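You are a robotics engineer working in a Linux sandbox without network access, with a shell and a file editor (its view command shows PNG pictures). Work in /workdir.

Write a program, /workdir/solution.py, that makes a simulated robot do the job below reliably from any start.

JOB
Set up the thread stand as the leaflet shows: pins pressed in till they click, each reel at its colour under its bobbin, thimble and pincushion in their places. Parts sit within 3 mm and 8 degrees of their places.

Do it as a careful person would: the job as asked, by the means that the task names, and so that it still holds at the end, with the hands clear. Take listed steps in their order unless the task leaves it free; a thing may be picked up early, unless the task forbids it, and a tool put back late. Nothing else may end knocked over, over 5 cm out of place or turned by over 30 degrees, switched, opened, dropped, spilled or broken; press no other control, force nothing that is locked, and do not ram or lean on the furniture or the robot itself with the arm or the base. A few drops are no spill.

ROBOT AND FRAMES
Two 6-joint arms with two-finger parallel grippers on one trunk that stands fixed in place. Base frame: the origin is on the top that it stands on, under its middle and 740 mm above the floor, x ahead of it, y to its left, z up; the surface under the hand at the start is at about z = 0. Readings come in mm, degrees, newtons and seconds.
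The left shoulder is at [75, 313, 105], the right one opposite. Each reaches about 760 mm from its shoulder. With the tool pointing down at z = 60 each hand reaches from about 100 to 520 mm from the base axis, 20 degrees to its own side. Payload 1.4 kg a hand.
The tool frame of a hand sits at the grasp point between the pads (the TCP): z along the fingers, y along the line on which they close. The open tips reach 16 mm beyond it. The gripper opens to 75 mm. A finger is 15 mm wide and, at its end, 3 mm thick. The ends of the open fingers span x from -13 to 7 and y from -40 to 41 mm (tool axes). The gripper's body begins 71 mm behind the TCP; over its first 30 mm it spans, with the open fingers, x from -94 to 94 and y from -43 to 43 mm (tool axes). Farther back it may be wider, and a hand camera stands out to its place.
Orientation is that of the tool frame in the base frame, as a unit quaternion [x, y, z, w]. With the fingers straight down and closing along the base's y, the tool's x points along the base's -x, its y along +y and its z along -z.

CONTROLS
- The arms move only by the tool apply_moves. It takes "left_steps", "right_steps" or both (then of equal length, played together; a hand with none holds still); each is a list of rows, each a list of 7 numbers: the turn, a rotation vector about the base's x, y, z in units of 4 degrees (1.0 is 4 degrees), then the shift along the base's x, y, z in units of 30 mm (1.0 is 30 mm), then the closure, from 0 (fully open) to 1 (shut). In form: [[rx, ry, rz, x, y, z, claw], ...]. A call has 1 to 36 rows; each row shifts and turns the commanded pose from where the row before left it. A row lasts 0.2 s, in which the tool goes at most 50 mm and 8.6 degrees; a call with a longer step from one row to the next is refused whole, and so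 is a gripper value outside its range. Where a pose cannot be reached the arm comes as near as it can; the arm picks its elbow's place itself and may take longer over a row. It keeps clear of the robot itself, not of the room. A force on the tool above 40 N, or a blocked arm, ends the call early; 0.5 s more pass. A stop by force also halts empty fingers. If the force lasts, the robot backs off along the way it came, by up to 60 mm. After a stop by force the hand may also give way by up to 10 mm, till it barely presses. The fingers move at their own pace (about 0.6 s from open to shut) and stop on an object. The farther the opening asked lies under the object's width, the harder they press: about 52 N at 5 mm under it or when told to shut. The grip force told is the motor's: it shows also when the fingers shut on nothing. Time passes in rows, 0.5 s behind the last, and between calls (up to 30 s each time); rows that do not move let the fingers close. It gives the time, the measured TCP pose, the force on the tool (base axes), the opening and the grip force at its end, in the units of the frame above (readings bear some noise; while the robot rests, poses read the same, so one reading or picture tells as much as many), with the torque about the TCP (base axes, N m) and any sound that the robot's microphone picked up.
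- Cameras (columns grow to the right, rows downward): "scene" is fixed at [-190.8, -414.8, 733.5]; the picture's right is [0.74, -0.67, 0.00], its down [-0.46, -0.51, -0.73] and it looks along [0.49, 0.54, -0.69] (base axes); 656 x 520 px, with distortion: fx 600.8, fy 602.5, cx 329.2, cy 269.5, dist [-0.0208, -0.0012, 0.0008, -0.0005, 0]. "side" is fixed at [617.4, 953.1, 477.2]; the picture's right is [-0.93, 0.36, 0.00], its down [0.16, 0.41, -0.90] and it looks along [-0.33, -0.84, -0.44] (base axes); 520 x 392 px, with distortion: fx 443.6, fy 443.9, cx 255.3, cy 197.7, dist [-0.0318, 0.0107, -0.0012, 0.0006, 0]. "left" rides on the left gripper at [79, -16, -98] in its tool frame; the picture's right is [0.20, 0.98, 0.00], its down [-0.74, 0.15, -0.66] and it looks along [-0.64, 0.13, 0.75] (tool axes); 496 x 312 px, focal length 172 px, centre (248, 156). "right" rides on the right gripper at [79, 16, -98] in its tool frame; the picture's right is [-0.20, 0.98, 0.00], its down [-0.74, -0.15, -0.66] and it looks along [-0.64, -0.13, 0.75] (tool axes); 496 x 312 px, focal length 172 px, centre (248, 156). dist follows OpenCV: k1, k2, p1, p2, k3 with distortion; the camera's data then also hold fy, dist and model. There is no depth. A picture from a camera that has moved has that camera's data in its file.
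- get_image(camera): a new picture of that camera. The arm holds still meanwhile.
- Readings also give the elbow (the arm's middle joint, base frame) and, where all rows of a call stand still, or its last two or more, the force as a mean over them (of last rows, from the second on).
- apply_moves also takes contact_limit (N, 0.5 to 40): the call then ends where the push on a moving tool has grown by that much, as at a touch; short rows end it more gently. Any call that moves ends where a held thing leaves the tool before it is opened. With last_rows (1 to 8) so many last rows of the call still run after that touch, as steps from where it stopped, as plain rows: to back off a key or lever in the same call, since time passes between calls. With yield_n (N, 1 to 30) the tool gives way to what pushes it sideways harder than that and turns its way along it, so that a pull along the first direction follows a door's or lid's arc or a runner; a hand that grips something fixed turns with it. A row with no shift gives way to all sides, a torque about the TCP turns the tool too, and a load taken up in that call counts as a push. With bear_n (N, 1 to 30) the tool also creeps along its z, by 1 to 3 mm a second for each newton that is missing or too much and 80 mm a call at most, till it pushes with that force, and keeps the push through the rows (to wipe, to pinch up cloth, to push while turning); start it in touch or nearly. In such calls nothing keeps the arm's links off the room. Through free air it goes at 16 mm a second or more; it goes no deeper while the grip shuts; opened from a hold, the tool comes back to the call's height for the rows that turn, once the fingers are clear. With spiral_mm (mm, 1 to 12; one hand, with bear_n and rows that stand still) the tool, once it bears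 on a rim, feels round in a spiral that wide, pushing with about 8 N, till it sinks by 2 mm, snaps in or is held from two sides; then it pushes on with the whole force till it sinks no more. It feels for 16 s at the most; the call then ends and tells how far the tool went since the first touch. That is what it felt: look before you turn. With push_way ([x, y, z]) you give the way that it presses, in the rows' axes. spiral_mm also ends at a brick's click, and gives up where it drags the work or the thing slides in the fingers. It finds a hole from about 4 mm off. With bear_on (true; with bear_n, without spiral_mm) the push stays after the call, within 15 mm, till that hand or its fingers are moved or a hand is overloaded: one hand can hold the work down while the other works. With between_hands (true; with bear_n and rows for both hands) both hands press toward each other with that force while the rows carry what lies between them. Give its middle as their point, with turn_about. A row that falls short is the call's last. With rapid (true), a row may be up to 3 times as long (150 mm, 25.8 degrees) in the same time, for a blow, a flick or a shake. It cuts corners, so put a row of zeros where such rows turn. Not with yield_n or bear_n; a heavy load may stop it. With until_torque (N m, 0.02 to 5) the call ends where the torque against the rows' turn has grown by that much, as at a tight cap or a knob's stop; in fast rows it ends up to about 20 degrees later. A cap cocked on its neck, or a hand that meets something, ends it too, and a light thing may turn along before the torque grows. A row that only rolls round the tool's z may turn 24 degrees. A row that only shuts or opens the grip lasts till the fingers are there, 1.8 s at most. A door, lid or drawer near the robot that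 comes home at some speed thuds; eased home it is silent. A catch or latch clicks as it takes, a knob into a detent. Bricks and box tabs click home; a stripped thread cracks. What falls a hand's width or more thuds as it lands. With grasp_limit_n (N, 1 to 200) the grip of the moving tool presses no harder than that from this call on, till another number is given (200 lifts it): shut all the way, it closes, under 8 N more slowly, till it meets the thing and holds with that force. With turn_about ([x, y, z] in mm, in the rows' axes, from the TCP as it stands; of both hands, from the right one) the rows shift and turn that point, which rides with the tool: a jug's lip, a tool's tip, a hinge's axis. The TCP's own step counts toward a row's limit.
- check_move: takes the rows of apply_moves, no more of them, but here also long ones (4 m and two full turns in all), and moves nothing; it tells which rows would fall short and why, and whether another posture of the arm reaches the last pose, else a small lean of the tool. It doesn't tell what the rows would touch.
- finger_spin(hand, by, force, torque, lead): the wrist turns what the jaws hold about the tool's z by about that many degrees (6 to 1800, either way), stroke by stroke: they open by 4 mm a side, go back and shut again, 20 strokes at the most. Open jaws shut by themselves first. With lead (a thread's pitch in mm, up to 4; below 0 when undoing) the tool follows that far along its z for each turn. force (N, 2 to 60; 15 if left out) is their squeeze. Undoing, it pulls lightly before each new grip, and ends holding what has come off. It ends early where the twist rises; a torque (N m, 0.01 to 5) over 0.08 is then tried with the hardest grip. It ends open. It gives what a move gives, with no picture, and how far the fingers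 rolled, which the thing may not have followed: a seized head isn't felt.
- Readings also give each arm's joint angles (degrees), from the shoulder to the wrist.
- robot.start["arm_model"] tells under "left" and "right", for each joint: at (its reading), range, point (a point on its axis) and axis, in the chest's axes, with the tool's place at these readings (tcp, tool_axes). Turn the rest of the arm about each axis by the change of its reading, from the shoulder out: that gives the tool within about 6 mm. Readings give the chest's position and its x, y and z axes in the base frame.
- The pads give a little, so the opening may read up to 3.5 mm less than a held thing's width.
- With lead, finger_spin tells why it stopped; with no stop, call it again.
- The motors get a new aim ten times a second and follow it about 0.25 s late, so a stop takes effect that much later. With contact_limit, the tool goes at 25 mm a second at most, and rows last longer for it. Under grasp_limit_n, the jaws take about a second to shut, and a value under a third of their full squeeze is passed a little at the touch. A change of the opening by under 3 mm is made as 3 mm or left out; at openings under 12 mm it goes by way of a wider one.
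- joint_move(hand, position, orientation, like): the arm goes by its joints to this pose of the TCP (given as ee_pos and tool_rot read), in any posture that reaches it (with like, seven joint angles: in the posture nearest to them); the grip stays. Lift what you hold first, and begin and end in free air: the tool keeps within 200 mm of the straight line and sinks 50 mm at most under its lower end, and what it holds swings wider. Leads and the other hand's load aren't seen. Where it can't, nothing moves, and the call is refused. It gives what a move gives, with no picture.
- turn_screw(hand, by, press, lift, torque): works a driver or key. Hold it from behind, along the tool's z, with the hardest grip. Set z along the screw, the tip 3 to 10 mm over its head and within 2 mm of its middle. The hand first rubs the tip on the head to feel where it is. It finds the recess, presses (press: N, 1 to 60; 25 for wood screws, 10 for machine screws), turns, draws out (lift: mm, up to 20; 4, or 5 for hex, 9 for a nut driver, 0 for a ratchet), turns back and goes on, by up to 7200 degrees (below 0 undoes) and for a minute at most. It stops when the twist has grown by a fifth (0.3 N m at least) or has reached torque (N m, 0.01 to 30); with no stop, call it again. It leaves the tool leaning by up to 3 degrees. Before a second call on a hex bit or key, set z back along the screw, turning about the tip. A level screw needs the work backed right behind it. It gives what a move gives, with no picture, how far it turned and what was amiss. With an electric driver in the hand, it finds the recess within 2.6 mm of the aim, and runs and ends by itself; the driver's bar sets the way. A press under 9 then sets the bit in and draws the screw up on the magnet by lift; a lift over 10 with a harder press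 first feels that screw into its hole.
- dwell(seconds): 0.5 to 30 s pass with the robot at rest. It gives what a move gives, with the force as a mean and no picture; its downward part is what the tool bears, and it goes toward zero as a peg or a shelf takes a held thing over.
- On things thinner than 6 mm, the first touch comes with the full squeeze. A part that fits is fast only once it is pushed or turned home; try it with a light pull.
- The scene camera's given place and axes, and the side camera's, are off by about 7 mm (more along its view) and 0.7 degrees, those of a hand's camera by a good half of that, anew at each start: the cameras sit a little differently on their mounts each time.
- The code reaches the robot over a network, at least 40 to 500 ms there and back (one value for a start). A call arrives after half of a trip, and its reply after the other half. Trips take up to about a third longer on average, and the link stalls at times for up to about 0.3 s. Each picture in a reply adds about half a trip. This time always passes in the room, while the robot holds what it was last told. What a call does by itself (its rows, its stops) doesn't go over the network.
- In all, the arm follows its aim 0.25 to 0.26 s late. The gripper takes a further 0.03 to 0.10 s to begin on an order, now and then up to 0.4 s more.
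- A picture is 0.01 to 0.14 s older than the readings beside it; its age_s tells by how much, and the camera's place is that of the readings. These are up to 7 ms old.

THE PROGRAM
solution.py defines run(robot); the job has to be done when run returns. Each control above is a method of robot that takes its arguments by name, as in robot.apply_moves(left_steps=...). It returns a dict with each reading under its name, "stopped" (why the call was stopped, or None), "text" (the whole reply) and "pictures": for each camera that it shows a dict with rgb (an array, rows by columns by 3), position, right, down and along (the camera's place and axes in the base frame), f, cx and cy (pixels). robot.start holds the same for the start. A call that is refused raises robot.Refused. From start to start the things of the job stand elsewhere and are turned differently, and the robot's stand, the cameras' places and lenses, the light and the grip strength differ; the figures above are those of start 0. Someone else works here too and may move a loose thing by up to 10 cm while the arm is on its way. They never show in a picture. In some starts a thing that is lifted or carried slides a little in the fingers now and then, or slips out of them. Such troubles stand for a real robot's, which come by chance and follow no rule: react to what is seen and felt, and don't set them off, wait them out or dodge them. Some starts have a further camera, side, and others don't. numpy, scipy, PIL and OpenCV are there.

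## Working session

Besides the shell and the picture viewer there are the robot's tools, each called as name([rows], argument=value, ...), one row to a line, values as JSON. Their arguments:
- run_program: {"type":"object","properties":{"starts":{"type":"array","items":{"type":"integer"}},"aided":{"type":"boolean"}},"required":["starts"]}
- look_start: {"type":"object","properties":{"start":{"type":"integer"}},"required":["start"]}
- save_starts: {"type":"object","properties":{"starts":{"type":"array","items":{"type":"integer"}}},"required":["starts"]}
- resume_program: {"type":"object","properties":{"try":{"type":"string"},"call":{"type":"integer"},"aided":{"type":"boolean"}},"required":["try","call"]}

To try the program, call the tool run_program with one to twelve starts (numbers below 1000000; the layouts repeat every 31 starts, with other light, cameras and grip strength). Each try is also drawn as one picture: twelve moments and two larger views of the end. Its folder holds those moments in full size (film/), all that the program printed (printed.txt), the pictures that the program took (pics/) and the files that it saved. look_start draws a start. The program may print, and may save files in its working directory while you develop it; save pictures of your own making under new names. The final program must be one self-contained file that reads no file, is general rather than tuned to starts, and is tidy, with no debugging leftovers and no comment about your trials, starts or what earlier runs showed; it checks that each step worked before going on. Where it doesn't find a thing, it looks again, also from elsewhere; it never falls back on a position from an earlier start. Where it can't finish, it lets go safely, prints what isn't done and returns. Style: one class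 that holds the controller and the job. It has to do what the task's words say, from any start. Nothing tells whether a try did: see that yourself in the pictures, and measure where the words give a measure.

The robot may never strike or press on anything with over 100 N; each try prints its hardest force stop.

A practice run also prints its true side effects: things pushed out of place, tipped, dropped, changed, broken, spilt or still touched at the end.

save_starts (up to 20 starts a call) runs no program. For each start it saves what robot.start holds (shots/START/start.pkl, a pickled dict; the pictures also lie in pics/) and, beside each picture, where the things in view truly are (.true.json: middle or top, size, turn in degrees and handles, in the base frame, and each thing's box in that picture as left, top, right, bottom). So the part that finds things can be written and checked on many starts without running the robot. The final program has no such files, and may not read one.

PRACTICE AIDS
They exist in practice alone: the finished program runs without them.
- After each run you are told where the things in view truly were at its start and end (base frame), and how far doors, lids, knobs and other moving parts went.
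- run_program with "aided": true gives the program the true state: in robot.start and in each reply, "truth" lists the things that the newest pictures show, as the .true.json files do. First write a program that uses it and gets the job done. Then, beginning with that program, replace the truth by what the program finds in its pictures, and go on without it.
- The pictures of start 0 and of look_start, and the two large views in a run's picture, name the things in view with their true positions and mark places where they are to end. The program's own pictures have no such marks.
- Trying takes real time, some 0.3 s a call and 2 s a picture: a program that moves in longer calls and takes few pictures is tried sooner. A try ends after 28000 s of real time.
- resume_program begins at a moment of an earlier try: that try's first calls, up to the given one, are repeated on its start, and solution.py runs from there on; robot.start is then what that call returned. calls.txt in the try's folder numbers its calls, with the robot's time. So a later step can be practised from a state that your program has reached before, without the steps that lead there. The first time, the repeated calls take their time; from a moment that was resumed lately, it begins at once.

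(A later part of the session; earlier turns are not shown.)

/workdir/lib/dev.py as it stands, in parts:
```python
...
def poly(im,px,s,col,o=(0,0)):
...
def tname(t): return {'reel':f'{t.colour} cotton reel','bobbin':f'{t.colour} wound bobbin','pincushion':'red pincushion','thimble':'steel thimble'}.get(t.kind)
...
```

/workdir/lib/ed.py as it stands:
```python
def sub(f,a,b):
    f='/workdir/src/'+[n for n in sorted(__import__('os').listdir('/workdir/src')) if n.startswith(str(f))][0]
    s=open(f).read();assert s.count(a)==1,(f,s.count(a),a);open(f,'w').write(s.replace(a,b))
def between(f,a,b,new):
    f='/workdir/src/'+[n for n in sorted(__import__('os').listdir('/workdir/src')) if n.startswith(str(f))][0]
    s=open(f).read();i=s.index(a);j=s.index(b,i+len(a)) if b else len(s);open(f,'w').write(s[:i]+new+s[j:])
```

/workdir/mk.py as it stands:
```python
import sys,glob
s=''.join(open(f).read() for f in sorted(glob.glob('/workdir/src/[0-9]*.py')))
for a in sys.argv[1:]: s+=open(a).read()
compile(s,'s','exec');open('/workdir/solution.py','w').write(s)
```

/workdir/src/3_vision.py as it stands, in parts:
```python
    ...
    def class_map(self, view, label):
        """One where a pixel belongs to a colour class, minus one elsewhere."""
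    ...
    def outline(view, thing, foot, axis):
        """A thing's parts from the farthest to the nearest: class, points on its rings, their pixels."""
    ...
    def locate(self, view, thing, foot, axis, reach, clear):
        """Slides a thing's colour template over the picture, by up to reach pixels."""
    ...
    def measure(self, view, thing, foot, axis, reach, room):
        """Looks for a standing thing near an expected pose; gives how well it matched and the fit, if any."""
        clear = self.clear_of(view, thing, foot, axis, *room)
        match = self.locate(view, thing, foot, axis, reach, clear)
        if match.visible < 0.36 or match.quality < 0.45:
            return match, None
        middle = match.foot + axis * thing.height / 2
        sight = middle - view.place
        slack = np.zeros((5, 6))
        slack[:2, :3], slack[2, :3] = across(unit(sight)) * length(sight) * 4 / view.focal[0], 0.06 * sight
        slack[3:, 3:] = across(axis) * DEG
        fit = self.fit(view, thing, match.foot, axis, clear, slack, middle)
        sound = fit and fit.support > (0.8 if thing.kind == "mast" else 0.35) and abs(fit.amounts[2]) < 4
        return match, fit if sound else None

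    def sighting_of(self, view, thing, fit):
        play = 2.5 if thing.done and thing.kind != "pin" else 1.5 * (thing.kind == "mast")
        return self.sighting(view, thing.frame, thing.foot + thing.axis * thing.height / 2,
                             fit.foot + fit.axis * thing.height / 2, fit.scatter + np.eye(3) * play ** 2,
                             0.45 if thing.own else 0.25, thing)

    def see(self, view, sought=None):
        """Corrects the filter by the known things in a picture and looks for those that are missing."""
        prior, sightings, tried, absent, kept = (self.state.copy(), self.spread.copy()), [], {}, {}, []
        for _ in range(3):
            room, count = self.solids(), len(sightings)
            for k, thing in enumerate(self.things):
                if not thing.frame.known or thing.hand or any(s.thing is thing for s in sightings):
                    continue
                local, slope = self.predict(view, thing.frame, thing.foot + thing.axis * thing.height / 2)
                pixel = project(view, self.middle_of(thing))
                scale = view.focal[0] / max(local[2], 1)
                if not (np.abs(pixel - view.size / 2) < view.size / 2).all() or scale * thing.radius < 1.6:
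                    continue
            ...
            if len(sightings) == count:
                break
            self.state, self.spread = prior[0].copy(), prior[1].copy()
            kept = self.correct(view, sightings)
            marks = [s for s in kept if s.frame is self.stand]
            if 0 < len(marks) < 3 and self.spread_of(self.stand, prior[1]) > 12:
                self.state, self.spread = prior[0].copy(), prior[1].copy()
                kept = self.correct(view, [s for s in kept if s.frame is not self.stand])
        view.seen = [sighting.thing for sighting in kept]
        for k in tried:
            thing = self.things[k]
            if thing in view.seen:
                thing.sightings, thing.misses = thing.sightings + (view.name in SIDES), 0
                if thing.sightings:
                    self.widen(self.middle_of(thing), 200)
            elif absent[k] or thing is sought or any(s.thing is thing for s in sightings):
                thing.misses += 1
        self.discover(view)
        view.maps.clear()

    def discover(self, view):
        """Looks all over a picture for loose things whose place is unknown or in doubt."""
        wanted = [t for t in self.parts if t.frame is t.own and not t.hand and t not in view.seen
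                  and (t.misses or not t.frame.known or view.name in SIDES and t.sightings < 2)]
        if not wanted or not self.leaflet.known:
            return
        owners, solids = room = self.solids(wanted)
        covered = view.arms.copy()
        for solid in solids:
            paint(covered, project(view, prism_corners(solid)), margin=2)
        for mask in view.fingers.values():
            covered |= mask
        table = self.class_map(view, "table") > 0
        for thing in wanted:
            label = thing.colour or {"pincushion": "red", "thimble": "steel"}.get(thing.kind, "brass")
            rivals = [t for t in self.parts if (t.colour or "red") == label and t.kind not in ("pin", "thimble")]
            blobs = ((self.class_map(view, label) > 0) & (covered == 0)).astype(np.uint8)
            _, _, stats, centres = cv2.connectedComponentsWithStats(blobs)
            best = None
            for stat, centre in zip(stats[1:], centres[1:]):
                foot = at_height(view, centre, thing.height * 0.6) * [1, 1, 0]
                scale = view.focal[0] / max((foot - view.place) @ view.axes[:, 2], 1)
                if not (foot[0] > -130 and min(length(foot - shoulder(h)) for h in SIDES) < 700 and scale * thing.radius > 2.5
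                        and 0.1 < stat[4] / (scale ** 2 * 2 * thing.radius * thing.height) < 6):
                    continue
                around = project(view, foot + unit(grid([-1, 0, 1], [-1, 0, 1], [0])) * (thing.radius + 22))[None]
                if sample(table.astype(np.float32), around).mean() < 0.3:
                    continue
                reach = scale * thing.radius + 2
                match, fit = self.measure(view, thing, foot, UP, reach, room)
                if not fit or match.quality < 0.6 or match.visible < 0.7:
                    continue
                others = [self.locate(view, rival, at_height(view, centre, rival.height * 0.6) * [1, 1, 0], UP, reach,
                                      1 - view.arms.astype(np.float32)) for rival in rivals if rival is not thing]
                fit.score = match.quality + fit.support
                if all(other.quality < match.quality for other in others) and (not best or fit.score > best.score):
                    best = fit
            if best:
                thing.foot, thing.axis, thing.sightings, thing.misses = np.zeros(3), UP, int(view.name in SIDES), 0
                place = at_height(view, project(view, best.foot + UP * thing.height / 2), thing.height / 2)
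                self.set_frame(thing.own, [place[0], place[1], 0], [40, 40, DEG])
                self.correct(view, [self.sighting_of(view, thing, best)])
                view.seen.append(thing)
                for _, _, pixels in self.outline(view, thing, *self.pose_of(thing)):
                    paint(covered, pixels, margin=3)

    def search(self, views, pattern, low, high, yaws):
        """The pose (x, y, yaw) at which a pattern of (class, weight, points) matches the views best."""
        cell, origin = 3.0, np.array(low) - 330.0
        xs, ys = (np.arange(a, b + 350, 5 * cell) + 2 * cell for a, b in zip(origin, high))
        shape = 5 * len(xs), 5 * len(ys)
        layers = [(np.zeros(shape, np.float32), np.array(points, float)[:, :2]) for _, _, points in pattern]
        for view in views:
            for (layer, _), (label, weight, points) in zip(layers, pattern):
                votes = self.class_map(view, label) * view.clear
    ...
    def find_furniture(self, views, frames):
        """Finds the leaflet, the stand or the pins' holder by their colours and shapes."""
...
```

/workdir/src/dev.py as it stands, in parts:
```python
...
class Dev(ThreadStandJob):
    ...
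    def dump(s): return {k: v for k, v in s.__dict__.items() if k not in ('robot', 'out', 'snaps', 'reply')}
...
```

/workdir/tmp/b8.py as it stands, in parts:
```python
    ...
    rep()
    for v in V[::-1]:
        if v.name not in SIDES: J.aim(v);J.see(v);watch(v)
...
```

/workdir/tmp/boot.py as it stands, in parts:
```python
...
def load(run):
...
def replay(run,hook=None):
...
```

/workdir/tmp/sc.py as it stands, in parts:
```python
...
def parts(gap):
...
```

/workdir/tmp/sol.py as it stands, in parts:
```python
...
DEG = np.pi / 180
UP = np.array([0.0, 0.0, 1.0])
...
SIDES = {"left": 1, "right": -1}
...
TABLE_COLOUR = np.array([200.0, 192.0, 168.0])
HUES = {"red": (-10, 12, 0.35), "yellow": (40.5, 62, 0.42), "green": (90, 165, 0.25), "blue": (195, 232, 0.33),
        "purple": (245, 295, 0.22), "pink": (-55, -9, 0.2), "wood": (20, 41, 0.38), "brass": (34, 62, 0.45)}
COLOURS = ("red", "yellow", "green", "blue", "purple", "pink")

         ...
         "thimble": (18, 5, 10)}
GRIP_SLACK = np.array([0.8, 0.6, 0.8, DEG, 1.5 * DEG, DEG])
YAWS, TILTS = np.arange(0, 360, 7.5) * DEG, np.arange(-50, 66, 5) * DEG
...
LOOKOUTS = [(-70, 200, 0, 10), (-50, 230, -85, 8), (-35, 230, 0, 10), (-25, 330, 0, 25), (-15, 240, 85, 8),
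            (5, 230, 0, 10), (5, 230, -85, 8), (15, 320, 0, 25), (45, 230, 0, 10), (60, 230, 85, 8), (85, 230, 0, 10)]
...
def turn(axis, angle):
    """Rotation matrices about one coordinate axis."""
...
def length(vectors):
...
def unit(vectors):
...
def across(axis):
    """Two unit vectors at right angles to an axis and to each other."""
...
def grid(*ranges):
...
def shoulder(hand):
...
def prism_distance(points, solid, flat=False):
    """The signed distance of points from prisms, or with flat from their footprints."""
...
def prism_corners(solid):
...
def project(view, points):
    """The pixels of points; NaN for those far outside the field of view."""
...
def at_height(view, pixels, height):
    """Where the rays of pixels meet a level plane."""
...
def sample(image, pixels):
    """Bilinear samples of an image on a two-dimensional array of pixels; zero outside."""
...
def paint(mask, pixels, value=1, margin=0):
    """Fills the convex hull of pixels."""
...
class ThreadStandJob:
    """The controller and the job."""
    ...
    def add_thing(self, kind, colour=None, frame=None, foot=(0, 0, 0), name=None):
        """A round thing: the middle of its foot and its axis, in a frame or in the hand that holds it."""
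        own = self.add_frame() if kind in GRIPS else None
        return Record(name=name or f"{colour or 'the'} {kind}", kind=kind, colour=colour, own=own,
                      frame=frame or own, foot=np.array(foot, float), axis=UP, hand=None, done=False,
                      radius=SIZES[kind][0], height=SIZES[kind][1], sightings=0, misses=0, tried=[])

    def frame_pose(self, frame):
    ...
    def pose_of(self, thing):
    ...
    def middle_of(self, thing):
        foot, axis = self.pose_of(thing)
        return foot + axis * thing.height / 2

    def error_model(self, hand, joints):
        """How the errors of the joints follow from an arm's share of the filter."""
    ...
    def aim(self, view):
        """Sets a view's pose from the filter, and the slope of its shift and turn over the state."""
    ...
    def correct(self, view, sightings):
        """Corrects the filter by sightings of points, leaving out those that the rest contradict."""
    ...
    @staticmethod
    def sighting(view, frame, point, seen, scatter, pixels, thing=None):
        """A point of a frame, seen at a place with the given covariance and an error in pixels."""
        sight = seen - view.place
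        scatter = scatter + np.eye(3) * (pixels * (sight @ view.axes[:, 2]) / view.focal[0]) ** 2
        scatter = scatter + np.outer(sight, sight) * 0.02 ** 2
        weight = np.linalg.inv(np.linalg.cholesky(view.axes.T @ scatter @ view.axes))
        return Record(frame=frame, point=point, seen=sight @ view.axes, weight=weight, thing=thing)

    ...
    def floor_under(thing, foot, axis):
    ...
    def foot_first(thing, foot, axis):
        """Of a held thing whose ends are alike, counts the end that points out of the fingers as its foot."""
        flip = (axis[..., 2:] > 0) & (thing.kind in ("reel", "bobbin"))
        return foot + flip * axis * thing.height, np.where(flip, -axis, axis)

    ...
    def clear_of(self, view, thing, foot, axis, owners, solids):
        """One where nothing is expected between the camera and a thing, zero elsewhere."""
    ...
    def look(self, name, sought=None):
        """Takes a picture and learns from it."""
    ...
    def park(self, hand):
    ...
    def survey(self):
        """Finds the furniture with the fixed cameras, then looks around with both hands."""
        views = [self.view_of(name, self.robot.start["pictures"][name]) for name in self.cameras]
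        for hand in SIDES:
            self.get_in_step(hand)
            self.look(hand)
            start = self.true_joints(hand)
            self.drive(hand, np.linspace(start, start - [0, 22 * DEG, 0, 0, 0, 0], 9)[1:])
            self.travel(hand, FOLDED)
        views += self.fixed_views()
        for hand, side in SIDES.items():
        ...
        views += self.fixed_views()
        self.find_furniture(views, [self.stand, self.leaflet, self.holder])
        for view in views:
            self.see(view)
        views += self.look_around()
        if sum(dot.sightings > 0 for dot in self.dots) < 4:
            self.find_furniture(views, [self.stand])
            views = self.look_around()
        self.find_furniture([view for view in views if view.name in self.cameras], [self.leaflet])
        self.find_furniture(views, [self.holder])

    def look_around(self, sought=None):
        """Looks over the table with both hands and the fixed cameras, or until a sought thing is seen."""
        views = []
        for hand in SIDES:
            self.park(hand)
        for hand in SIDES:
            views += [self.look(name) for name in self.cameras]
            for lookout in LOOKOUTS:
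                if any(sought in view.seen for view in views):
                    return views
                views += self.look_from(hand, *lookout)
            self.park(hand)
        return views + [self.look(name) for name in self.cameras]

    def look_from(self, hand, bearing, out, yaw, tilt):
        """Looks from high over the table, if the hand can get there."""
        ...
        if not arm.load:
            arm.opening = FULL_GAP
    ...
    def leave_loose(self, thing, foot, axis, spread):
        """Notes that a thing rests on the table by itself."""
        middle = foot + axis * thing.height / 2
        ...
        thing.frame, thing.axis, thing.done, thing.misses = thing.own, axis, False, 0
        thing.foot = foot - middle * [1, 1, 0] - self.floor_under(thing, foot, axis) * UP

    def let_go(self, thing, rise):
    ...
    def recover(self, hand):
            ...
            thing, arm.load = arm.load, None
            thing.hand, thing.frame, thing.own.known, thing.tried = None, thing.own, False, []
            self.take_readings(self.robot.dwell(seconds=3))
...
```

View /workdir/tmp/b.png

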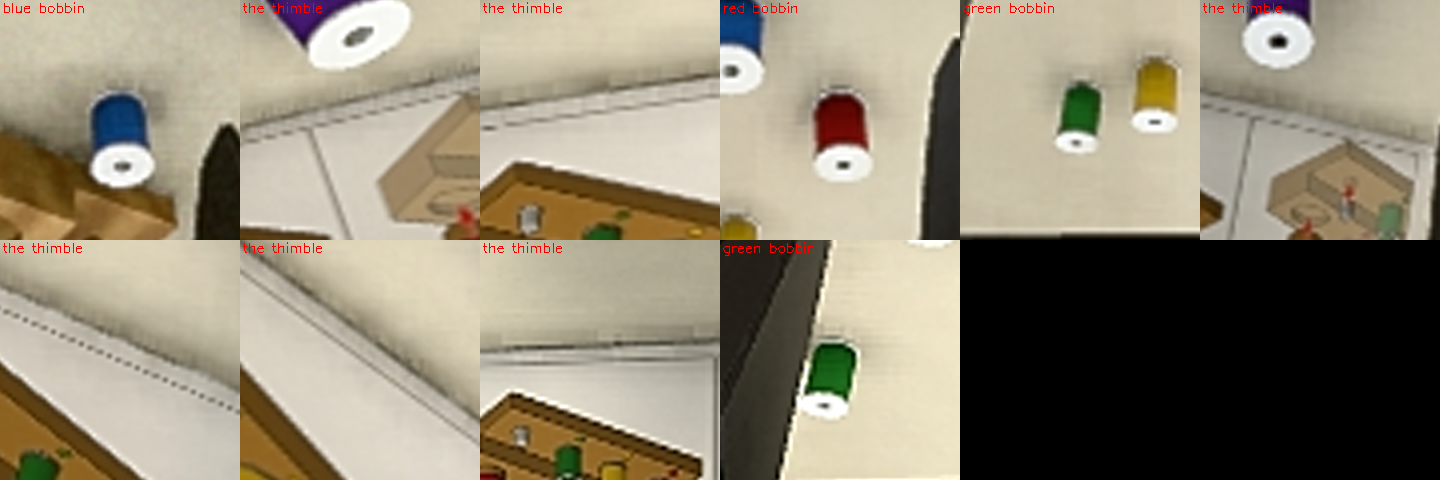

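```bash
cd /workdir && cat > tmp/e1.py <<'E'
from ed import *
between(3,'    def discover(self, view):','    def search(','''    def discover(self, view):
        """Looks all over a picture for loose things whose place is unknown or in doubt."""
        wanted = [t for t in self.parts if t.frame is t.own and not t.hand and t not in view.seen
                  and (t.misses or not t.frame.known or view.name in SIDES and t.sightings < 2)]
        if not wanted or not self.leaflet.known:
            return
        owners, solids = room = self.solids(wanted)
        taken, furniture = view.arms.copy(), np.zeros_like(view.arms)
        for owner, solid in zip(owners, solids):
            paint(furniture if owner is self.stand or owner is self.holder else taken,
                  project(view, prism_corners(solid)), margin=2)
        for dot in self.dots:
            paint(taken, self.outline(view, dot, *self.pose_of(dot))[0][2], margin=1)
        for mask in view.fingers.values():
            taken |= mask
        for thing in wanted:
            label = thing.colour or {"pincushion": "red", "thimble": "steel"}.get(thing.kind, "brass")
            _, _, stats, centres = cv2.connectedComponentsWithStats((self.class_map(view, label) > 0).astype(np.uint8))
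            covered = taken if thing.fallen else taken | furniture
            fits = [self.identify(view, thing, centre, stat[4], room) for stat, centre in zip(stats[1:], centres[1:])
                    if stat[4] > 5 and not covered[int(centre[1]), int(centre[0])]]
            best = max(filter(None, fits), key=lambda fit: fit.score, default=None)
            if best:
                self.leave_loose(thing, best.rest, best.axis, 40)
                self.correct(view, [self.sighting_of(view, thing, best)])
                thing.sightings = int(view.name in SIDES)
                view.seen.append(thing)
                for _, _, pixels in self.outline(view, thing, *self.pose_of(thing)):
                    paint(taken, pixels, margin=2)

    def resting(self, view, thing, pixel, axis):
        """The foot of a thing that rests on the table or the furniture with its middle at a pixel."""
        owners, solids = self.solids(self.parts)
        tops = solids[[owner is self.stand or owner is self.holder for owner in owners]]
        half = axis * thing.height / 2
        for floor in [*np.sort(tops[:, 7])[::-1] * thing.fallen, 0]:
            middle = at_height(view, pixel, floor - self.floor_under(thing, -half, axis))
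            if (prism_distance(middle, tops, flat=True)[tops[:, 7] == floor] < 0).any():
                break
        return middle - half

    def identify(self, view, thing, pixel, area, room):
        """The best fit of a thing to a patch of its colour, or None. One that has fallen may lie any way."""
        foot = self.resting(view, thing, pixel, UP)
        scale = view.focal[0] / max((foot - view.place) @ view.axes[:, 2], 1)
        size = scale ** 2 * thing.radius * np.hypot(2 * thing.height, np.pi * thing.radius)
        around = project(view, foot + unit(grid([-1, 0, 1], [-1, 0, 1], [0])) * (thing.radius + 22))[None]
        if not (foot[0] > -130 and min(length(foot - shoulder(hand)) for hand in SIDES) < 700
                and scale * thing.radius > 2 and 0.08 < area / size < 1.8
                and (foot[2] > 1 or sample(np.maximum(self.class_map(view, "table"), 0), around).mean() > 0.3)):
            return None
        headings = np.arange(0, 180 if thing.kind in ALIKE else 360, 10 if thing.kind == "pin" else 20) * DEG
        best, reach = None, scale * max(thing.radius, thing.height / 3) + 2
        for axis in [UP, *turn(2, headings)[:, :, 0]][:None if thing.fallen else 1]:
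            match, fit = self.measure(view, thing, self.resting(view, thing, pixel, axis), axis, reach, room)
            if fit and match.quality > 0.6 and match.visible > 0.7:
                fit.score, fit.axis = match.quality + fit.support, UP if axis[2] else unit(fit.axis * [1, 1, 0])
                fit.rest = self.resting(view, thing, project(view, fit.foot + fit.axis * thing.height / 2), fit.axis)
                best = fit if not best or fit.score > best.score else best
        rivals = [t for t in self.parts if best and t is not thing and t.kind not in ("pin", "thimble")
                  and (t.colour or "red") == (thing.colour or thing.kind == "pincushion" and "red")]
        for rival in rivals:
            other = self.locate(view, rival, self.resting(view, rival, pixel, UP), UP, scale * rival.height / 2,
                                1 - view.arms.astype(np.float32))
            if other.quality > best.score - best.support:
                return None
        return best

''')
sub(3,'''        slack[3:, 3:] = across(axis) * DEG
''','''        slack[3:, 3:] = across(axis) * DEG if axis[2] > 0.7 else [8 * DEG * UP, DEG * np.cross(axis, UP)]
''')
sub(3,'"""Looks for a standing thing near an expected pose;','"""Looks for a thing near an expected pose;')
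sub(3,'''        return self.sighting(view, thing.frame, thing.foot + thing.axis * thing.height / 2,
                             fit.foot + fit.axis * thing.height / 2, fit.scatter + np.eye(3) * play ** 2,
                             0.45 if thing.own else 0.25, thing)
''','''        sighting = self.sighting(view, thing.frame, thing.foot + thing.axis * thing.height / 2,
                                 fit.foot + fit.axis * thing.height / 2, fit.scatter + np.eye(3) * play ** 2,
                                 0.45 if thing.own else 0.25)
        sighting.thing, sighting.axis = thing, fit.axis
        return sighting
''')
sub(1,'def sighting(view, frame, point, seen, scatter, pixels, thing=None):','def sighting(view, frame, point, seen, scatter, pixels):')
sub(1,'weight=weight, thing=thing)','weight=weight)')
sub(3,'''        view.seen = [sighting.thing for sighting in kept]
''','''        view.seen = [sighting.thing for sighting in kept]
        for sighting, thing in zip(kept, view.seen):
            if thing.axis[2] < 0.7 and view.name in SIDES:
                thing.axis = unit(sighting.axis * [1, 1, 0]) @ self.frame_pose(thing.frame)[1]
                thing.foot = sighting.point - thing.axis * thing.height / 2
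''')
sub(3,'''        prior, sightings, tried, absent, kept = (self.state.copy(), self.spread.copy()), [], {}, {}, []
''','''        prior, sightings, tried, absent, kept = (self.state.copy(), self.spread.copy()), [], {}, {}, []
        self.aim(view)
''')
sub(1,'sightings=0, misses=0, tried=[])','sightings=0, misses=0, tried=[], fallen=False)')
sub(0,'GRIP_SLACK =','ALIKE = ("reel", "bobbin")\nGRIP_SLACK =')
sub(2,'(thing.kind in ("reel", "bobbin"))','(thing.kind in ALIKE)')
sub(5,'''        thing.foot = foot - middle * [1, 1, 0] - self.floor_under(thing, foot, axis) * UP
''','''        thing.foot = foot - middle * [1, 1, 0]
''')
sub(5,'''        foot, axis = self.pose_of(thing)
        self.leave_loose(thing, foot, UP if seat.upright else axis, 3)
''','''        foot, axis = self.pose_of(thing)
        axis = UP if seat.upright else unit(axis * [1, 1, 0])
        self.leave_loose(thing, foot - self.floor_under(thing, foot, axis) * UP, axis, 3)
''')
sub(5,'"""Notes that a thing rests on the table by itself."""','"""Notes that a thing rests somewhere by itself."""')
sub(6,'thing.hand, thing.frame, thing.own.known, thing.tried = None, thing.own, False, []','thing.hand, thing.frame, thing.own.known, thing.tried, thing.fallen = None, thing.own, False, [], True')
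between(5,'        self.find_furniture(views, [self.stand, self.leaflet, self.holder])','    def look_from(','''        self.find_furniture(views, [self.stand, self.leaflet, self.holder])
        fixed, views = views, views + self.look_around()
        if sum(dot.sightings > 0 for dot in self.dots) < 4:
            self.find_furniture(views, [self.stand])
            views = fixed + self.look_around()
        self.find_furniture([view for view in views if view.name in self.cameras], [self.leaflet])
        self.find_furniture(views, [self.holder])
        for view in fixed:
            self.see(view)

    def look_around(self, sought=None):
        """Looks over the table with both hands and the fixed cameras, or until a sought thing is seen."""
        views = []
        for hand in SIDES:
            self.park(hand)
        for hand in SIDES:
            views += [self.look(name) for name in self.cameras if sought]
            for lookout in LOOKOUTS:
                if any(sought in view.seen for view in views):
                    return views
                views += self.look_from(hand, *lookout)
            self.park(hand)
        return views + [self.look(name) for name in self.cameras]

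''')
E
PYTHONPATH=lib python tmp/e1.py; sed -i 's/^    for v in V\[::-1\]:/    J.find_furniture([v for v in V if v.name not in SIDES],[J.leaflet]);J.find_furniture(V,[J.holder])\n    for v in V[::-1]:/' tmp/b8.py
(python tmp/b8.py tmp/a.png 015_31 015_36 015_40 015_44 > tmp/o1 2>&1 & python tmp/b8.py tmp/b.png 015_48 015_51 015_3 015_4 > tmp/o2 2>&1; wait); cat tmp/o1 tmp/o2
```

```text
015_31 stand [ 2.8  2.  -0.4] [4, 7, 4, 2, 3, 3] 0 [('pink reel', 6, 0, 5), ('red bobbin', 1, 0, 1)]
015_31 stand [-0.9  1.5 -0.6] [4, 7, 4, 2, 3, 3] 0 [('red bobbin', 1, 5, 4)]
   ghost 015_36 left blue bobbin [516. 219.   0.] 1
015_36 stand [ 0.   2.3 -0.6] [2, 5, 3, 3, 3, 2] 0 [('red reel', 0, 0, None), ('red bobbin', 2, 0, 6)]
015_36 stand [-0.2  0.7 -0.1] [2, 5, 3, 3, 3, 2] 0 [('red reel', 0, 0, 1)]
015_40 stand [ 0.7  0.1 -0.3] [2, 3, 1, 3, 2, 2] 0 []
015_40 stand [ 0.9  1.7 -0.3] [2, 3, 1, 3, 2, 2] 0 []
015_44 stand [1.1 0.  0. ] [4, 8, 2, 0, 2, 2] 0 [('green reel', 1, 0, 2), ('the pincushion', 1, 0, 1)]
015_44 stand [ 2.8 -1.6  0.1] [4, 8, 2, 0, 2, 2] 0 [('green reel', 1, 0, 2), ('the pincushion', 1, 0, 1)]
   ghost 015_48 left blue bobbin [264. -11.   0.] 1
015_48 stand [-0.1 -1.4 -0.2] [4, 5, 1, 4, 4, 3] 0 [('red bobbin', 3, 0, 5)]
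015_48 stand [ 2.8  1.  -0.2] [4, 5, 1, 4, 4, 3] 0 [('red reel', 8, 0, 5)]
   ghost 015_51 left the thimble [475. 380.   0.] 1
   ghost 015_51 left red bobbin [282. 452.   0.] 1
   ghost 015_51 left the thimble [473. 373.   0.] 2
   ghost 015_51 left the thimble [-48. 899.   0.] 1
015_51 stand [2.4 1.2 0.4] [5, 4, 3, 3, 3, 2] 0 [('pink reel', 3, 0, 7), ('red bobbin', 1, 0, 609), ('the thimble', 1, 1, 559)]
015_51 stand [1.8 1.2 0.3] [5, 4, 3, 3, 3, 2] 0 [('red bobbin', 1, 0, 609), ('the thimble', 0, 0, 2)]
015_3 stand [-0.8  0.9  0.4] [4, 6, 2, 5, 3, 4] 0 []
015_3 stand [-0.5 -0.1  0.5] [4, 6, 2, 5, 3, 4] 0 []
015_4 stand [-0.9 -1.7  0.2] [5, 5, 4, 2, 3, 5] 0 []
015_4 stand [ 0.2 -3.   0.5] [5, 5, 4, 2, 3, 5] 0 []
```

```bash
cd /workdir && cat > tmp/b9.py <<'E'
import sys;sys.path[:0]=['/workdir/lib','/workdir/tmp']
from boot import *
run,who=sys.argv[1:3];sys.argv=['','tmp/a.png',run]
m0=ThreadStandJob.locate;i0=ThreadStandJob.identify;s0=ThreadStandJob.see
def m(s,view,thing,foot,axis,reach,clear):
    a=m0(s,view,thing,foot,axis,reach,clear)
    if who in thing.name: print('    ',s.n,view.name,thing.name,foot.round(),'reach %.0f q %.2f vis %.2f exp %.2f'%(reach,a.quality,a.visible,getattr(a,'expected',0)),(a.foot-foot).round())
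    return a
def i(s,view,thing,pixel,area,room):
    b=i0(s,view,thing,pixel,area,room)
    if b and who in thing.name: print('  ident',thing.name,pixel.round(),area,b.rest.round(),b.score,b.support,b.amounts)
    return b
def se(s,view,sought=None):
    s0(s,view,sought);print(s.n,view.name,[(t.name,t in view.seen,t.misses) for t in s.parts if who in t.name])
ThreadStandJob.locate=m;ThreadStandJob.identify=i;ThreadStandJob.see=se
exec(open('tmp/b8.py').read())
E
python tmp/b9.py 015_51 "red " > tmp/o1 & python tmp/b9.py 015_31 "red bob" > tmp/o2; wait; grep -B8 -A3 "ident red bob" tmp/o1 | cut -c1-160| head -40; tail -32 tmp/o2 | cut -c1-160
```

```text
26 left [('red reel', False, 0), ('red bobbin', False, 0)]
     28 left red dot [379. 249.  24.] reach 8 q 0.67 vis 1.00 exp 1.00 [ 1. -0.  0.]
     28 left red hole [376. 223.  24.] reach 9 q 0.70 vis 1.00 exp 1.00 [ 1. -0.  0.]
     28 left red reel [282. 435.   0.] reach 9 q 0.73 vis 1.00 exp 1.00 [0. 4. 5.]
     28 left red bobbin [282. 453.   0.] reach 3 q 0.91 vis 1.00 exp 1.00 [ 0. -0.  0.]
     28 left red reel [ 55. 544.   0.] reach 8 q 0.09 vis 1.00 exp 1.00 [0. 2. 2.]
     28 left red bobbin [282. 453.   0.] reach 7 q 0.91 vis 1.00 exp 1.00 [ 0. -0.  0.]
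     28 left red reel [282. 435.   0.] reach 9 q 0.74 vis 1.00 exp 1.00 [0. 6. 6.]
  ident red bobbin [271. 161.] 144 [282. 452.   0.] 1.3043385 0.3986317 [ 0.05  0.01 -3.64  0.01 -0.1 ]
     28 left red reel [ 55. 544.   0.] reach 8 q 0.09 vis 1.00 exp 1.00 [0. 2. 2.]
     28 left red bobbin [ 40. 569.   0.] reach 2 q 0.81 vis 1.00 exp 1.00 [-3.  0. -0.]
28 left [('red reel', False, 0), ('red bobbin', True, 0)]
     54 side red bobbin [ 22. -78.   0.] reach 3 q 0.83 vis 0.26 exp 0.39 [-3.  1. -0.]
54 side [('red bobbin', False, 0)]
     54 scene red bobbin [ 22. -78.   0.] reach 28 q 0.16 vis 1.00 exp 1.00 [-3. 12.  7.]
     54 scene red bobbin [ 20. -77.   0.] reach 5 q 0.16 vis 1.00 exp 1.00 [ 4. -1. -0.]
     54 scene red bobbin [ 21. -70.   0.] reach 10 q 0.17 vis 1.00 exp 1.00 [ 2. -6. -3.]
     54 scene red bobbin [ 23. -83.   0.] reach 10 q 0.16 vis 1.00 exp 1.00 [0. 5. 3.]
54 scene [('red bobbin', False, 1)]
     54 side red bobbin [ 20. -75.   0.] reach 3 q 0.80 vis 0.14 exp 0.25 [-3.  1. -0.]
54 side [('red bobbin', False, 1)]
     54 scene red bobbin [ 20. -75.   0.] reach 5 q 0.15 vis 1.00 exp 1.00 [ 2. -2. -1.]
     54 scene red bobbin [ 21. -70.   0.] reach 10 q 0.16 vis 1.00 exp 1.00 [ 1. -5. -3.]
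     54 scene red bobbin [ 23. -83.   0.] reach 10 q 0.16 vis 1.00 exp 1.00 [-1.  5.  3.]
54 scene [('red bobbin', False, 2)]
     54 side red bobbin [ 20. -75.   0.] reach 3 q 0.80 vis 0.16 exp 0.27 [-4. -1.  3.]
54 side [('red bobbin', False, 2)]
     54 scene red bobbin [ 20. -75.   0.] reach 5 q 0.13 vis 1.00 exp 1.00 [ 2. -2. -1.]
     54 scene red bobbin [ 21. -70.   0.] reach 10 q 0.13 vis 1.00 exp 1.00 [ 2. -6. -3.]
     54 scene red bobbin [ 23. -83.   0.] reach 10 q 0.13 vis 1.00 exp 1.00 [0. 5. 3.]
54 scene [('red bobbin', False, 3)]
     54 side red bobbin [ 20. -75.   0.] reach 3 q 0.57 vis 0.01 exp 0.01 [ 0.  1. -3.]
54 side [('red bobbin', False, 3)]
     54 scene red bobbin [ 20. -75.   0.] reach 5 q 0.14 vis 1.00 exp 1.00 [ 2. -2. -1.]
     54 scene red bobbin [ 21. -70.   0.] reach 10 q 0.14 vis 1.00 exp 1.00 [ 1. -5. -3.]
     54 scene red bobbin [ 23. -83.   0.] reach 10 q 0.14 vis 1.00 exp 1.00 [0. 5. 3.]
54 scene [('red bobbin', False, 4)]
     54 side red bobbin [ 20. -75.   0.] reach 3 q 0.50 vis 0.00 exp 0.00 [-0. -0. -0.]
54 side [('red bobbin', False, 4)]
     54 scene red bobbin [ 20. -75.   0.] reach 5 q 0.23 vis 1.00 exp 1.00 [ 1. -2. -1.]
     54 scene red bobbin [ 20. -70.   0.] reach 10 q 0.23 vis 1.00 exp 1.00 [ 1. -5. -3.]
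     54 scene red bobbin [ 23. -83.   0.] reach 10 q 0.23 vis 1.00 exp 1.00 [-1.  5.  3.]
54 scene [('red bobbin', False, 5)]
015_31 stand [-0.9  1.5 -0.6] [4, 7, 4, 2, 3, 3] 0 [('red bobbin', 1, 5, 4)]
```

```bash
cd /workdir && cat > tmp/c1.py <<'E'
import sys;sys.path[:0]=['/workdir/lib','/workdir/tmp']
from boot import *
for run in sys.argv[1:]:
    J,V,T=replay(run);J.find_furniture(V,[J.holder]);J.robot=None
    for t in J.parts[6:]:
        if tname(t) in T and (not t.frame.known or length(J.pose_of(t)[0][:2]-T[tname(t)]['centre'][:2])>20): J.leave_loose(t,np.r_[T[tname(t)]['centre'][:2],0],UP,3)
    for v in V: v.image=v.image.astype(np.float16);v.maps={};v.clear=None
    pickle.dump((J.__dict__,V),open(f'tmp/views_{run}.pkl','wb'))
E
(python tmp/c1.py 015_31 015_36 015_40 015_44 & python tmp/c1.py 015_48 015_51 015_3 015_4; wait)
cat > tmp/c2.py <<'E'
import sys;sys.path[:0]=['/workdir/lib','/workdir/tmp']
from boot import *
import sol
A=dict(sol.HUES);B=dict(A);B.update(eval(sys.argv[1]));R=[]
for f in sorted(glob.glob('tmp/views_*.pkl')):
    d,V=pickle.load(open(f,'rb'));J=ThreadStandJob.__new__(ThreadStandJob);J.__dict__=d;room=J.solids()
    for v in V:
        v.image=v.image.astype(np.float32);J.aim(v);todo=[]
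        for t in J.parts[6:]+J.dots:
            p=project(v,J.middle_of(t));sc=v.focal[0]/max((J.middle_of(t)-v.place)@v.axes[:,2],1)
            if (np.abs(p-v.size/2)<v.size/2-10).all() and sc*t.radius>2: todo.append((t,sc,J.clear_of(v,t,*J.pose_of(t),*room)))
        out=[]
        for H in (A,B):
            sol.HUES=H;v.maps={};out.append([J.locate(v,t,*J.pose_of(t),3+4*sc,c) for t,sc,c in todo])
        for (t,sc,c),a,b in zip(todo,*out):
            if a.visible>.9 and a.expected>.9: R.append((t.kind,t.colour,v.name in SIDES,a.quality,b.quality))
        v.maps={};v.image=None
for k in ('reel','bobbin','dot','pincushion','thimble'):
    for c in (COLOURS if k in ('reel','bobbin','dot') else [None]):
        q=np.array([r[3:] for r in R if r[:2]==(k,c)]);print(k,c,len(q),np.percentile(q[:,0],[5,20,50]),np.percentile(q[:,1],[5,20,50]))
E
python tmp/c2.py "dict(red=(-10,12,.22),green=(70,170,.15),blue=(190,235,.2),purple=(240,300,.14),pink=(-58,-8,.14),yellow=(40.5,64,.34))"
```

```text
reel red 115 [0.67 0.73 0.81] [0.68 0.74 0.82]
reel yellow 114 [0.63 0.73 0.82] [0.71 0.76 0.83]
reel green 101 [0.67 0.79 0.87] [0.81 0.87 0.92]
reel blue 99 [0.58 0.71 0.86] [0.67 0.75 0.9 ]
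reel purple 112 [0.71 0.8  0.87] [0.75 0.83 0.89]
reel pink 94 [0.7  0.77 0.84] [0.71 0.79 0.84]
bobbin red 64 [0.14 0.53 0.81] [0.32 0.68 0.83]
bobbin yellow 86 [0.54 0.74 0.88] [0.78 0.89 0.95]
bobbin green 71 [0.48 0.72 0.83] [0.91 0.94 0.96]
bobbin blue 101 [0.16 0.51 0.69] [0.47 0.65 0.81]
bobbin purple 90 [0.37 0.51 0.75] [0.45 0.64 0.84]
bobbin pink 94 [0.52 0.69 0.8 ] [0.54 0.73 0.82]
dot red 96 [-0.35  0.04  0.51] [-0.35  0.04  0.51]
dot yellow 102 [0.63 0.83 0.92] [0.66 0.83 0.92]
dot green 96 [-0.35 -0.04  0.31] [0.01 0.5  0.75]
dot blue 104 [-0.35 -0.35  0.31] [-0.35 -0.2   0.5 ]
dot purple 113 [-0.35 -0.35  0.19] [-0.35 -0.35  0.28]
dot pink 99 [-0.35 -0.19  0.29] [-0.35 -0.11  0.33]
pincushion None 80 [0.34 0.69 0.79] [0.34 0.69 0.8 ]
thimble None 83 [0.63 0.74 0.81] [0.63 0.74 0.81]
```

```bash
cd /workdir && (python tmp/c2.py "dict(red=(-12,16,.16),green=(66,175,.12),blue=(185,240,.14),purple=(240,310,.11),pink=(-60,-4,.11),yellow=(40.5,64,.3))" > tmp/o1 & python tmp/c2.py "dict(red=(-8,19,.2),green=(66,175,.15),blue=(185,240,.17),purple=(235,320,.14),pink=(-60,2,.14),yellow=(39,64,.34))" > tmp/o2; wait); paste <(cat tmp/o1) <(sed 's/.*\] \[/[/' tmp/o2)
```

```text
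reel red 115 [0.67 0.73 0.81] [0.73 0.78 0.85]	[0.73 0.79 0.86]
reel yellow 114 [0.63 0.73 0.82] [0.72 0.78 0.83]	[0.71 0.76 0.83]
reel green 101 [0.67 0.79 0.87] [0.82 0.87 0.92]	[0.82 0.87 0.92]
reel blue 99 [0.58 0.71 0.86] [0.73 0.78 0.91]	[0.71 0.76 0.9 ]
reel purple 112 [0.71 0.8  0.87] [0.8  0.85 0.91]	[0.8  0.85 0.9 ]
reel pink 94 [0.7  0.77 0.84] [0.73 0.83 0.87]	[0.77 0.85 0.88]
bobbin red 64 [0.14 0.53 0.81] [0.57 0.83 0.92]	[0.73 0.89 0.95]
bobbin yellow 86 [0.54 0.74 0.88] [0.86 0.92 0.96]	[0.78 0.89 0.95]
bobbin green 71 [0.48 0.72 0.83] [0.93 0.95 0.96]	[0.92 0.94 0.96]
bobbin blue 101 [0.16 0.51 0.69] [0.55 0.74 0.86]	[0.51 0.69 0.84]
bobbin purple 90 [0.37 0.51 0.75] [0.54 0.74 0.87]	[0.51 0.68 0.86]
bobbin pink 94 [0.52 0.69 0.8 ] [0.64 0.8  0.87]	[0.76 0.87 0.92]
dot red 96 [-0.35  0.04  0.51] [0.13 0.52 0.75]	[0.47 0.78 0.87]
dot yellow 102 [0.63 0.83 0.92] [0.66 0.83 0.92]	[0.86 0.94 0.97]
dot green 96 [-0.35 -0.04  0.31] [0.38 0.62 0.79]	[0.38 0.62 0.79]
dot blue 104 [-0.35 -0.35  0.31] [-0.35 -0.05  0.54]	[-0.35 -0.11  0.54]
dot purple 113 [-0.35 -0.35  0.19] [-0.35 -0.35  0.35]	[-0.35 -0.04  0.45]
dot pink 99 [-0.35 -0.19  0.29] [-0.35  0.16  0.49]	[-0.35  0.36  0.6 ]
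pincushion None 80 [0.34 0.69 0.79] [0.41 0.73 0.84]	[0.53 0.77 0.86]
thimble None 83 [0.63 0.74 0.81] [0.63 0.74 0.81]	[0.63 0.74 0.81]
```

```bash
cd /workdir && cat > tmp/e1.py <<'E'
from ed import *
between(0,'HUES = {','COLOURS =','''HUES = {"red": (-11, 18, 0.18), "yellow": (39.5, 64, 0.36), "green": (66, 175, 0.13), "blue": (185, 238, 0.16),
        "purple": (240, 305, 0.13), "pink": (-58, -5, 0.13), "wood": (20, 41, 0.38), "brass": (34, 62, 0.45)}
''')
sub(3,'if fit and match.quality > 0.6 and match.visible > 0.7:','if fit and match.quality > 0.6 and match.visible > 0.7 and fit.support > 0.5 and abs(fit.amounts[2]) < 2.5:')
E
PYTHONPATH=lib python tmp/e1.py; cat > tmp/c3.py <<'E'
import sys;sys.path[:0]=['/workdir/lib','/workdir/tmp']
from boot import *
R=[];ims=[];f0=ThreadStandJob.fit
def fit(s,*a):
    s.last=f0(s,*a);return s.last
ThreadStandJob.fit=fit
for f in sorted(glob.glob('tmp/views_*.pkl')):
    d,V=pickle.load(open(f,'rb'));J=ThreadStandJob.__new__(ThreadStandJob);J.__dict__=d;room=J.solids()
    for v in V:
        v.image=v.image.astype(np.float32);J.aim(v)
        for t in J.parts[6:]:
            p=project(v,J.middle_of(t));sc=v.focal[0]/max((J.middle_of(t)-v.place)@v.axes[:,2],1)
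            if (np.abs(p-v.size/2)<v.size/2-10).all() and sc*t.radius>2:
                J.last=None;m,ft=J.measure(v,t,*J.pose_of(t),3+4*sc,room)
                if m.visible>.9 and m.expected>.9:
                    l=J.last;R.append((t.kind,m.quality,l.support if l else 0,l.amounts[2] if l else 9))
                    if l and (l.support<.5 or abs(l.amounts[2])>2.5) and len(ims)<32:
                        im=cv2.warpAffine(np.clip(v.image,0,255).astype(np.uint8),np.c_[np.eye(2)*5,-(p-20)*5+2],(200,200),flags=cv2.INTER_CUBIC)
                        for _,_,px in J.outline(v,t,l.foot,l.axis): poly(im,px,5,(0,255,255),p-20)
                        cv2.putText(im,'%.2f %.2f %.1f'%R[-1][1:],(2,12),0,.45,(255,0,0));ims.append(im)
        v.maps={};v.image=None
for k in ('reel','bobbin','pincushion','thimble'):
    q=np.array([r[1:] for r in R if r[0]==k]);print(k,len(q),np.percentile(q,[2,10,50,90,98],axis=0).T.round(2).tolist())
ims+=[np.zeros_like(ims[0])]*(-len(ims)%8)
cv2.imwrite('tmp/a.png',np.vstack([np.hstack(ims[i:i+8]) for i in range(0,len(ims),8)])[...,::-1])
E
python tmp/c3.py
```

```text
reel 635 [[0.69, 0.75, 0.87, 0.93, 0.95], [0.73, 0.93, 1.0, 1.0, 1.0], [-0.13, -0.06, 0.06, 0.27, 0.45]]
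bobbin 507 [[0.49, 0.67, 0.9, 0.96, 0.97], [0.59, 0.74, 0.97, 1.0, 1.0], [-0.2, 0.09, 0.38, 0.89, 1.95]]
pincushion 80 [[0.37, 0.67, 0.85, 0.88, 0.89], [0.0, 0.77, 0.84, 0.93, 0.94], [-0.14, -0.1, 0.05, 0.51, 9.0]]
thimble 83 [[0.58, 0.71, 0.81, 0.88, 0.89], [0.62, 0.69, 0.78, 0.91, 0.95], [-0.32, -0.01, 0.35, 1.21, 1.58]]
```

```bash
cd /workdir && (python tmp/b8.py tmp/a.png 015_31 015_36 015_40 015_44 > tmp/o1 2>&1 & python tmp/b8.py tmp/b.png 015_48 015_51 015_3 015_4 > tmp/o2 2>&1; wait); cat tmp/o1 tmp/o2; python mk.py src/dev.py; free -m
```

```text
015_31 stand [ 3.1  2.  -0.4] [5, 8, 4, 4, 4, 4] 0 [('pink reel', 7, 0, 5)]
015_31 stand [-0.6  1.9 -0.6] [5, 8, 4, 4, 4, 4] 0 []
015_36 stand [-0.   2.4 -0.4] [3, 5, 4, 3, 3, 2] 0 [('red reel', 0, 0, None), ('yellow bobbin', 3, 0, 8)]
015_36 stand [-0.2  0.4 -0.2] [3, 5, 4, 3, 3, 2] 0 [('red reel', 0, 0, 1), ('yellow bobbin', 3, 5, 8), ('the thimble', 0, 0, 1)]
015_40 stand [-0.5  0.7 -0.3] [4, 8, 6, 6, 3, 5] 0 []
015_40 stand [-0.1  0.9 -0.1] [4, 8, 6, 6, 3, 5] 0 []
015_44 stand [1.5 0.2 0.1] [5, 9, 7, 4, 3, 3] 0 []
015_44 stand [ 2.9 -1.3  0.1] [5, 9, 7, 4, 3, 3] 0 []
   ghost 015_48 left the thimble [-107. -882.    0.] 1
015_48 stand [ 0.9 -1.7 -0. ] [4, 7, 6, 4, 4, 4] 0 [('red bobbin', 3, 0, 5)]
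015_48 stand [ 3.5  1.2 -0.1] [4, 7, 6, 4, 4, 4] 0 [('red reel', 8, 0, 5)]
015_51 stand [2.8 1.2 0.5] [5, 5, 3, 5, 3, 2] 0 [('pink reel', 3, 0, 6), ('red bobbin', 0, 0, None), ('the thimble', 1, 0, 2)]
015_51 stand [1.9 1.6 0.3] [5, 5, 3, 5, 3, 2] 0 [('red bobbin', 0, 0, 0), ('the thimble', 1, 0, 1)]
015_3 stand [-0.3  1.   0.4] [4, 6, 3, 5, 5, 5] 0 []
015_3 stand [-0.2 -0.1  0.4] [4, 6, 3, 5, 5, 5] 0 []
015_4 stand [-0.4 -2.2  0.3] [5, 5, 8, 3, 4, 5] 0 [('green reel', 2, 0, 6)]
015_4 stand [ 0.6 -3.   0.5] [5, 5, 8, 3, 4, 5] 0 []
               total        used        free      shared  buff/cache   available
Mem:            3984         362        3078          13         769        3622
Swap:              0           0           0
```

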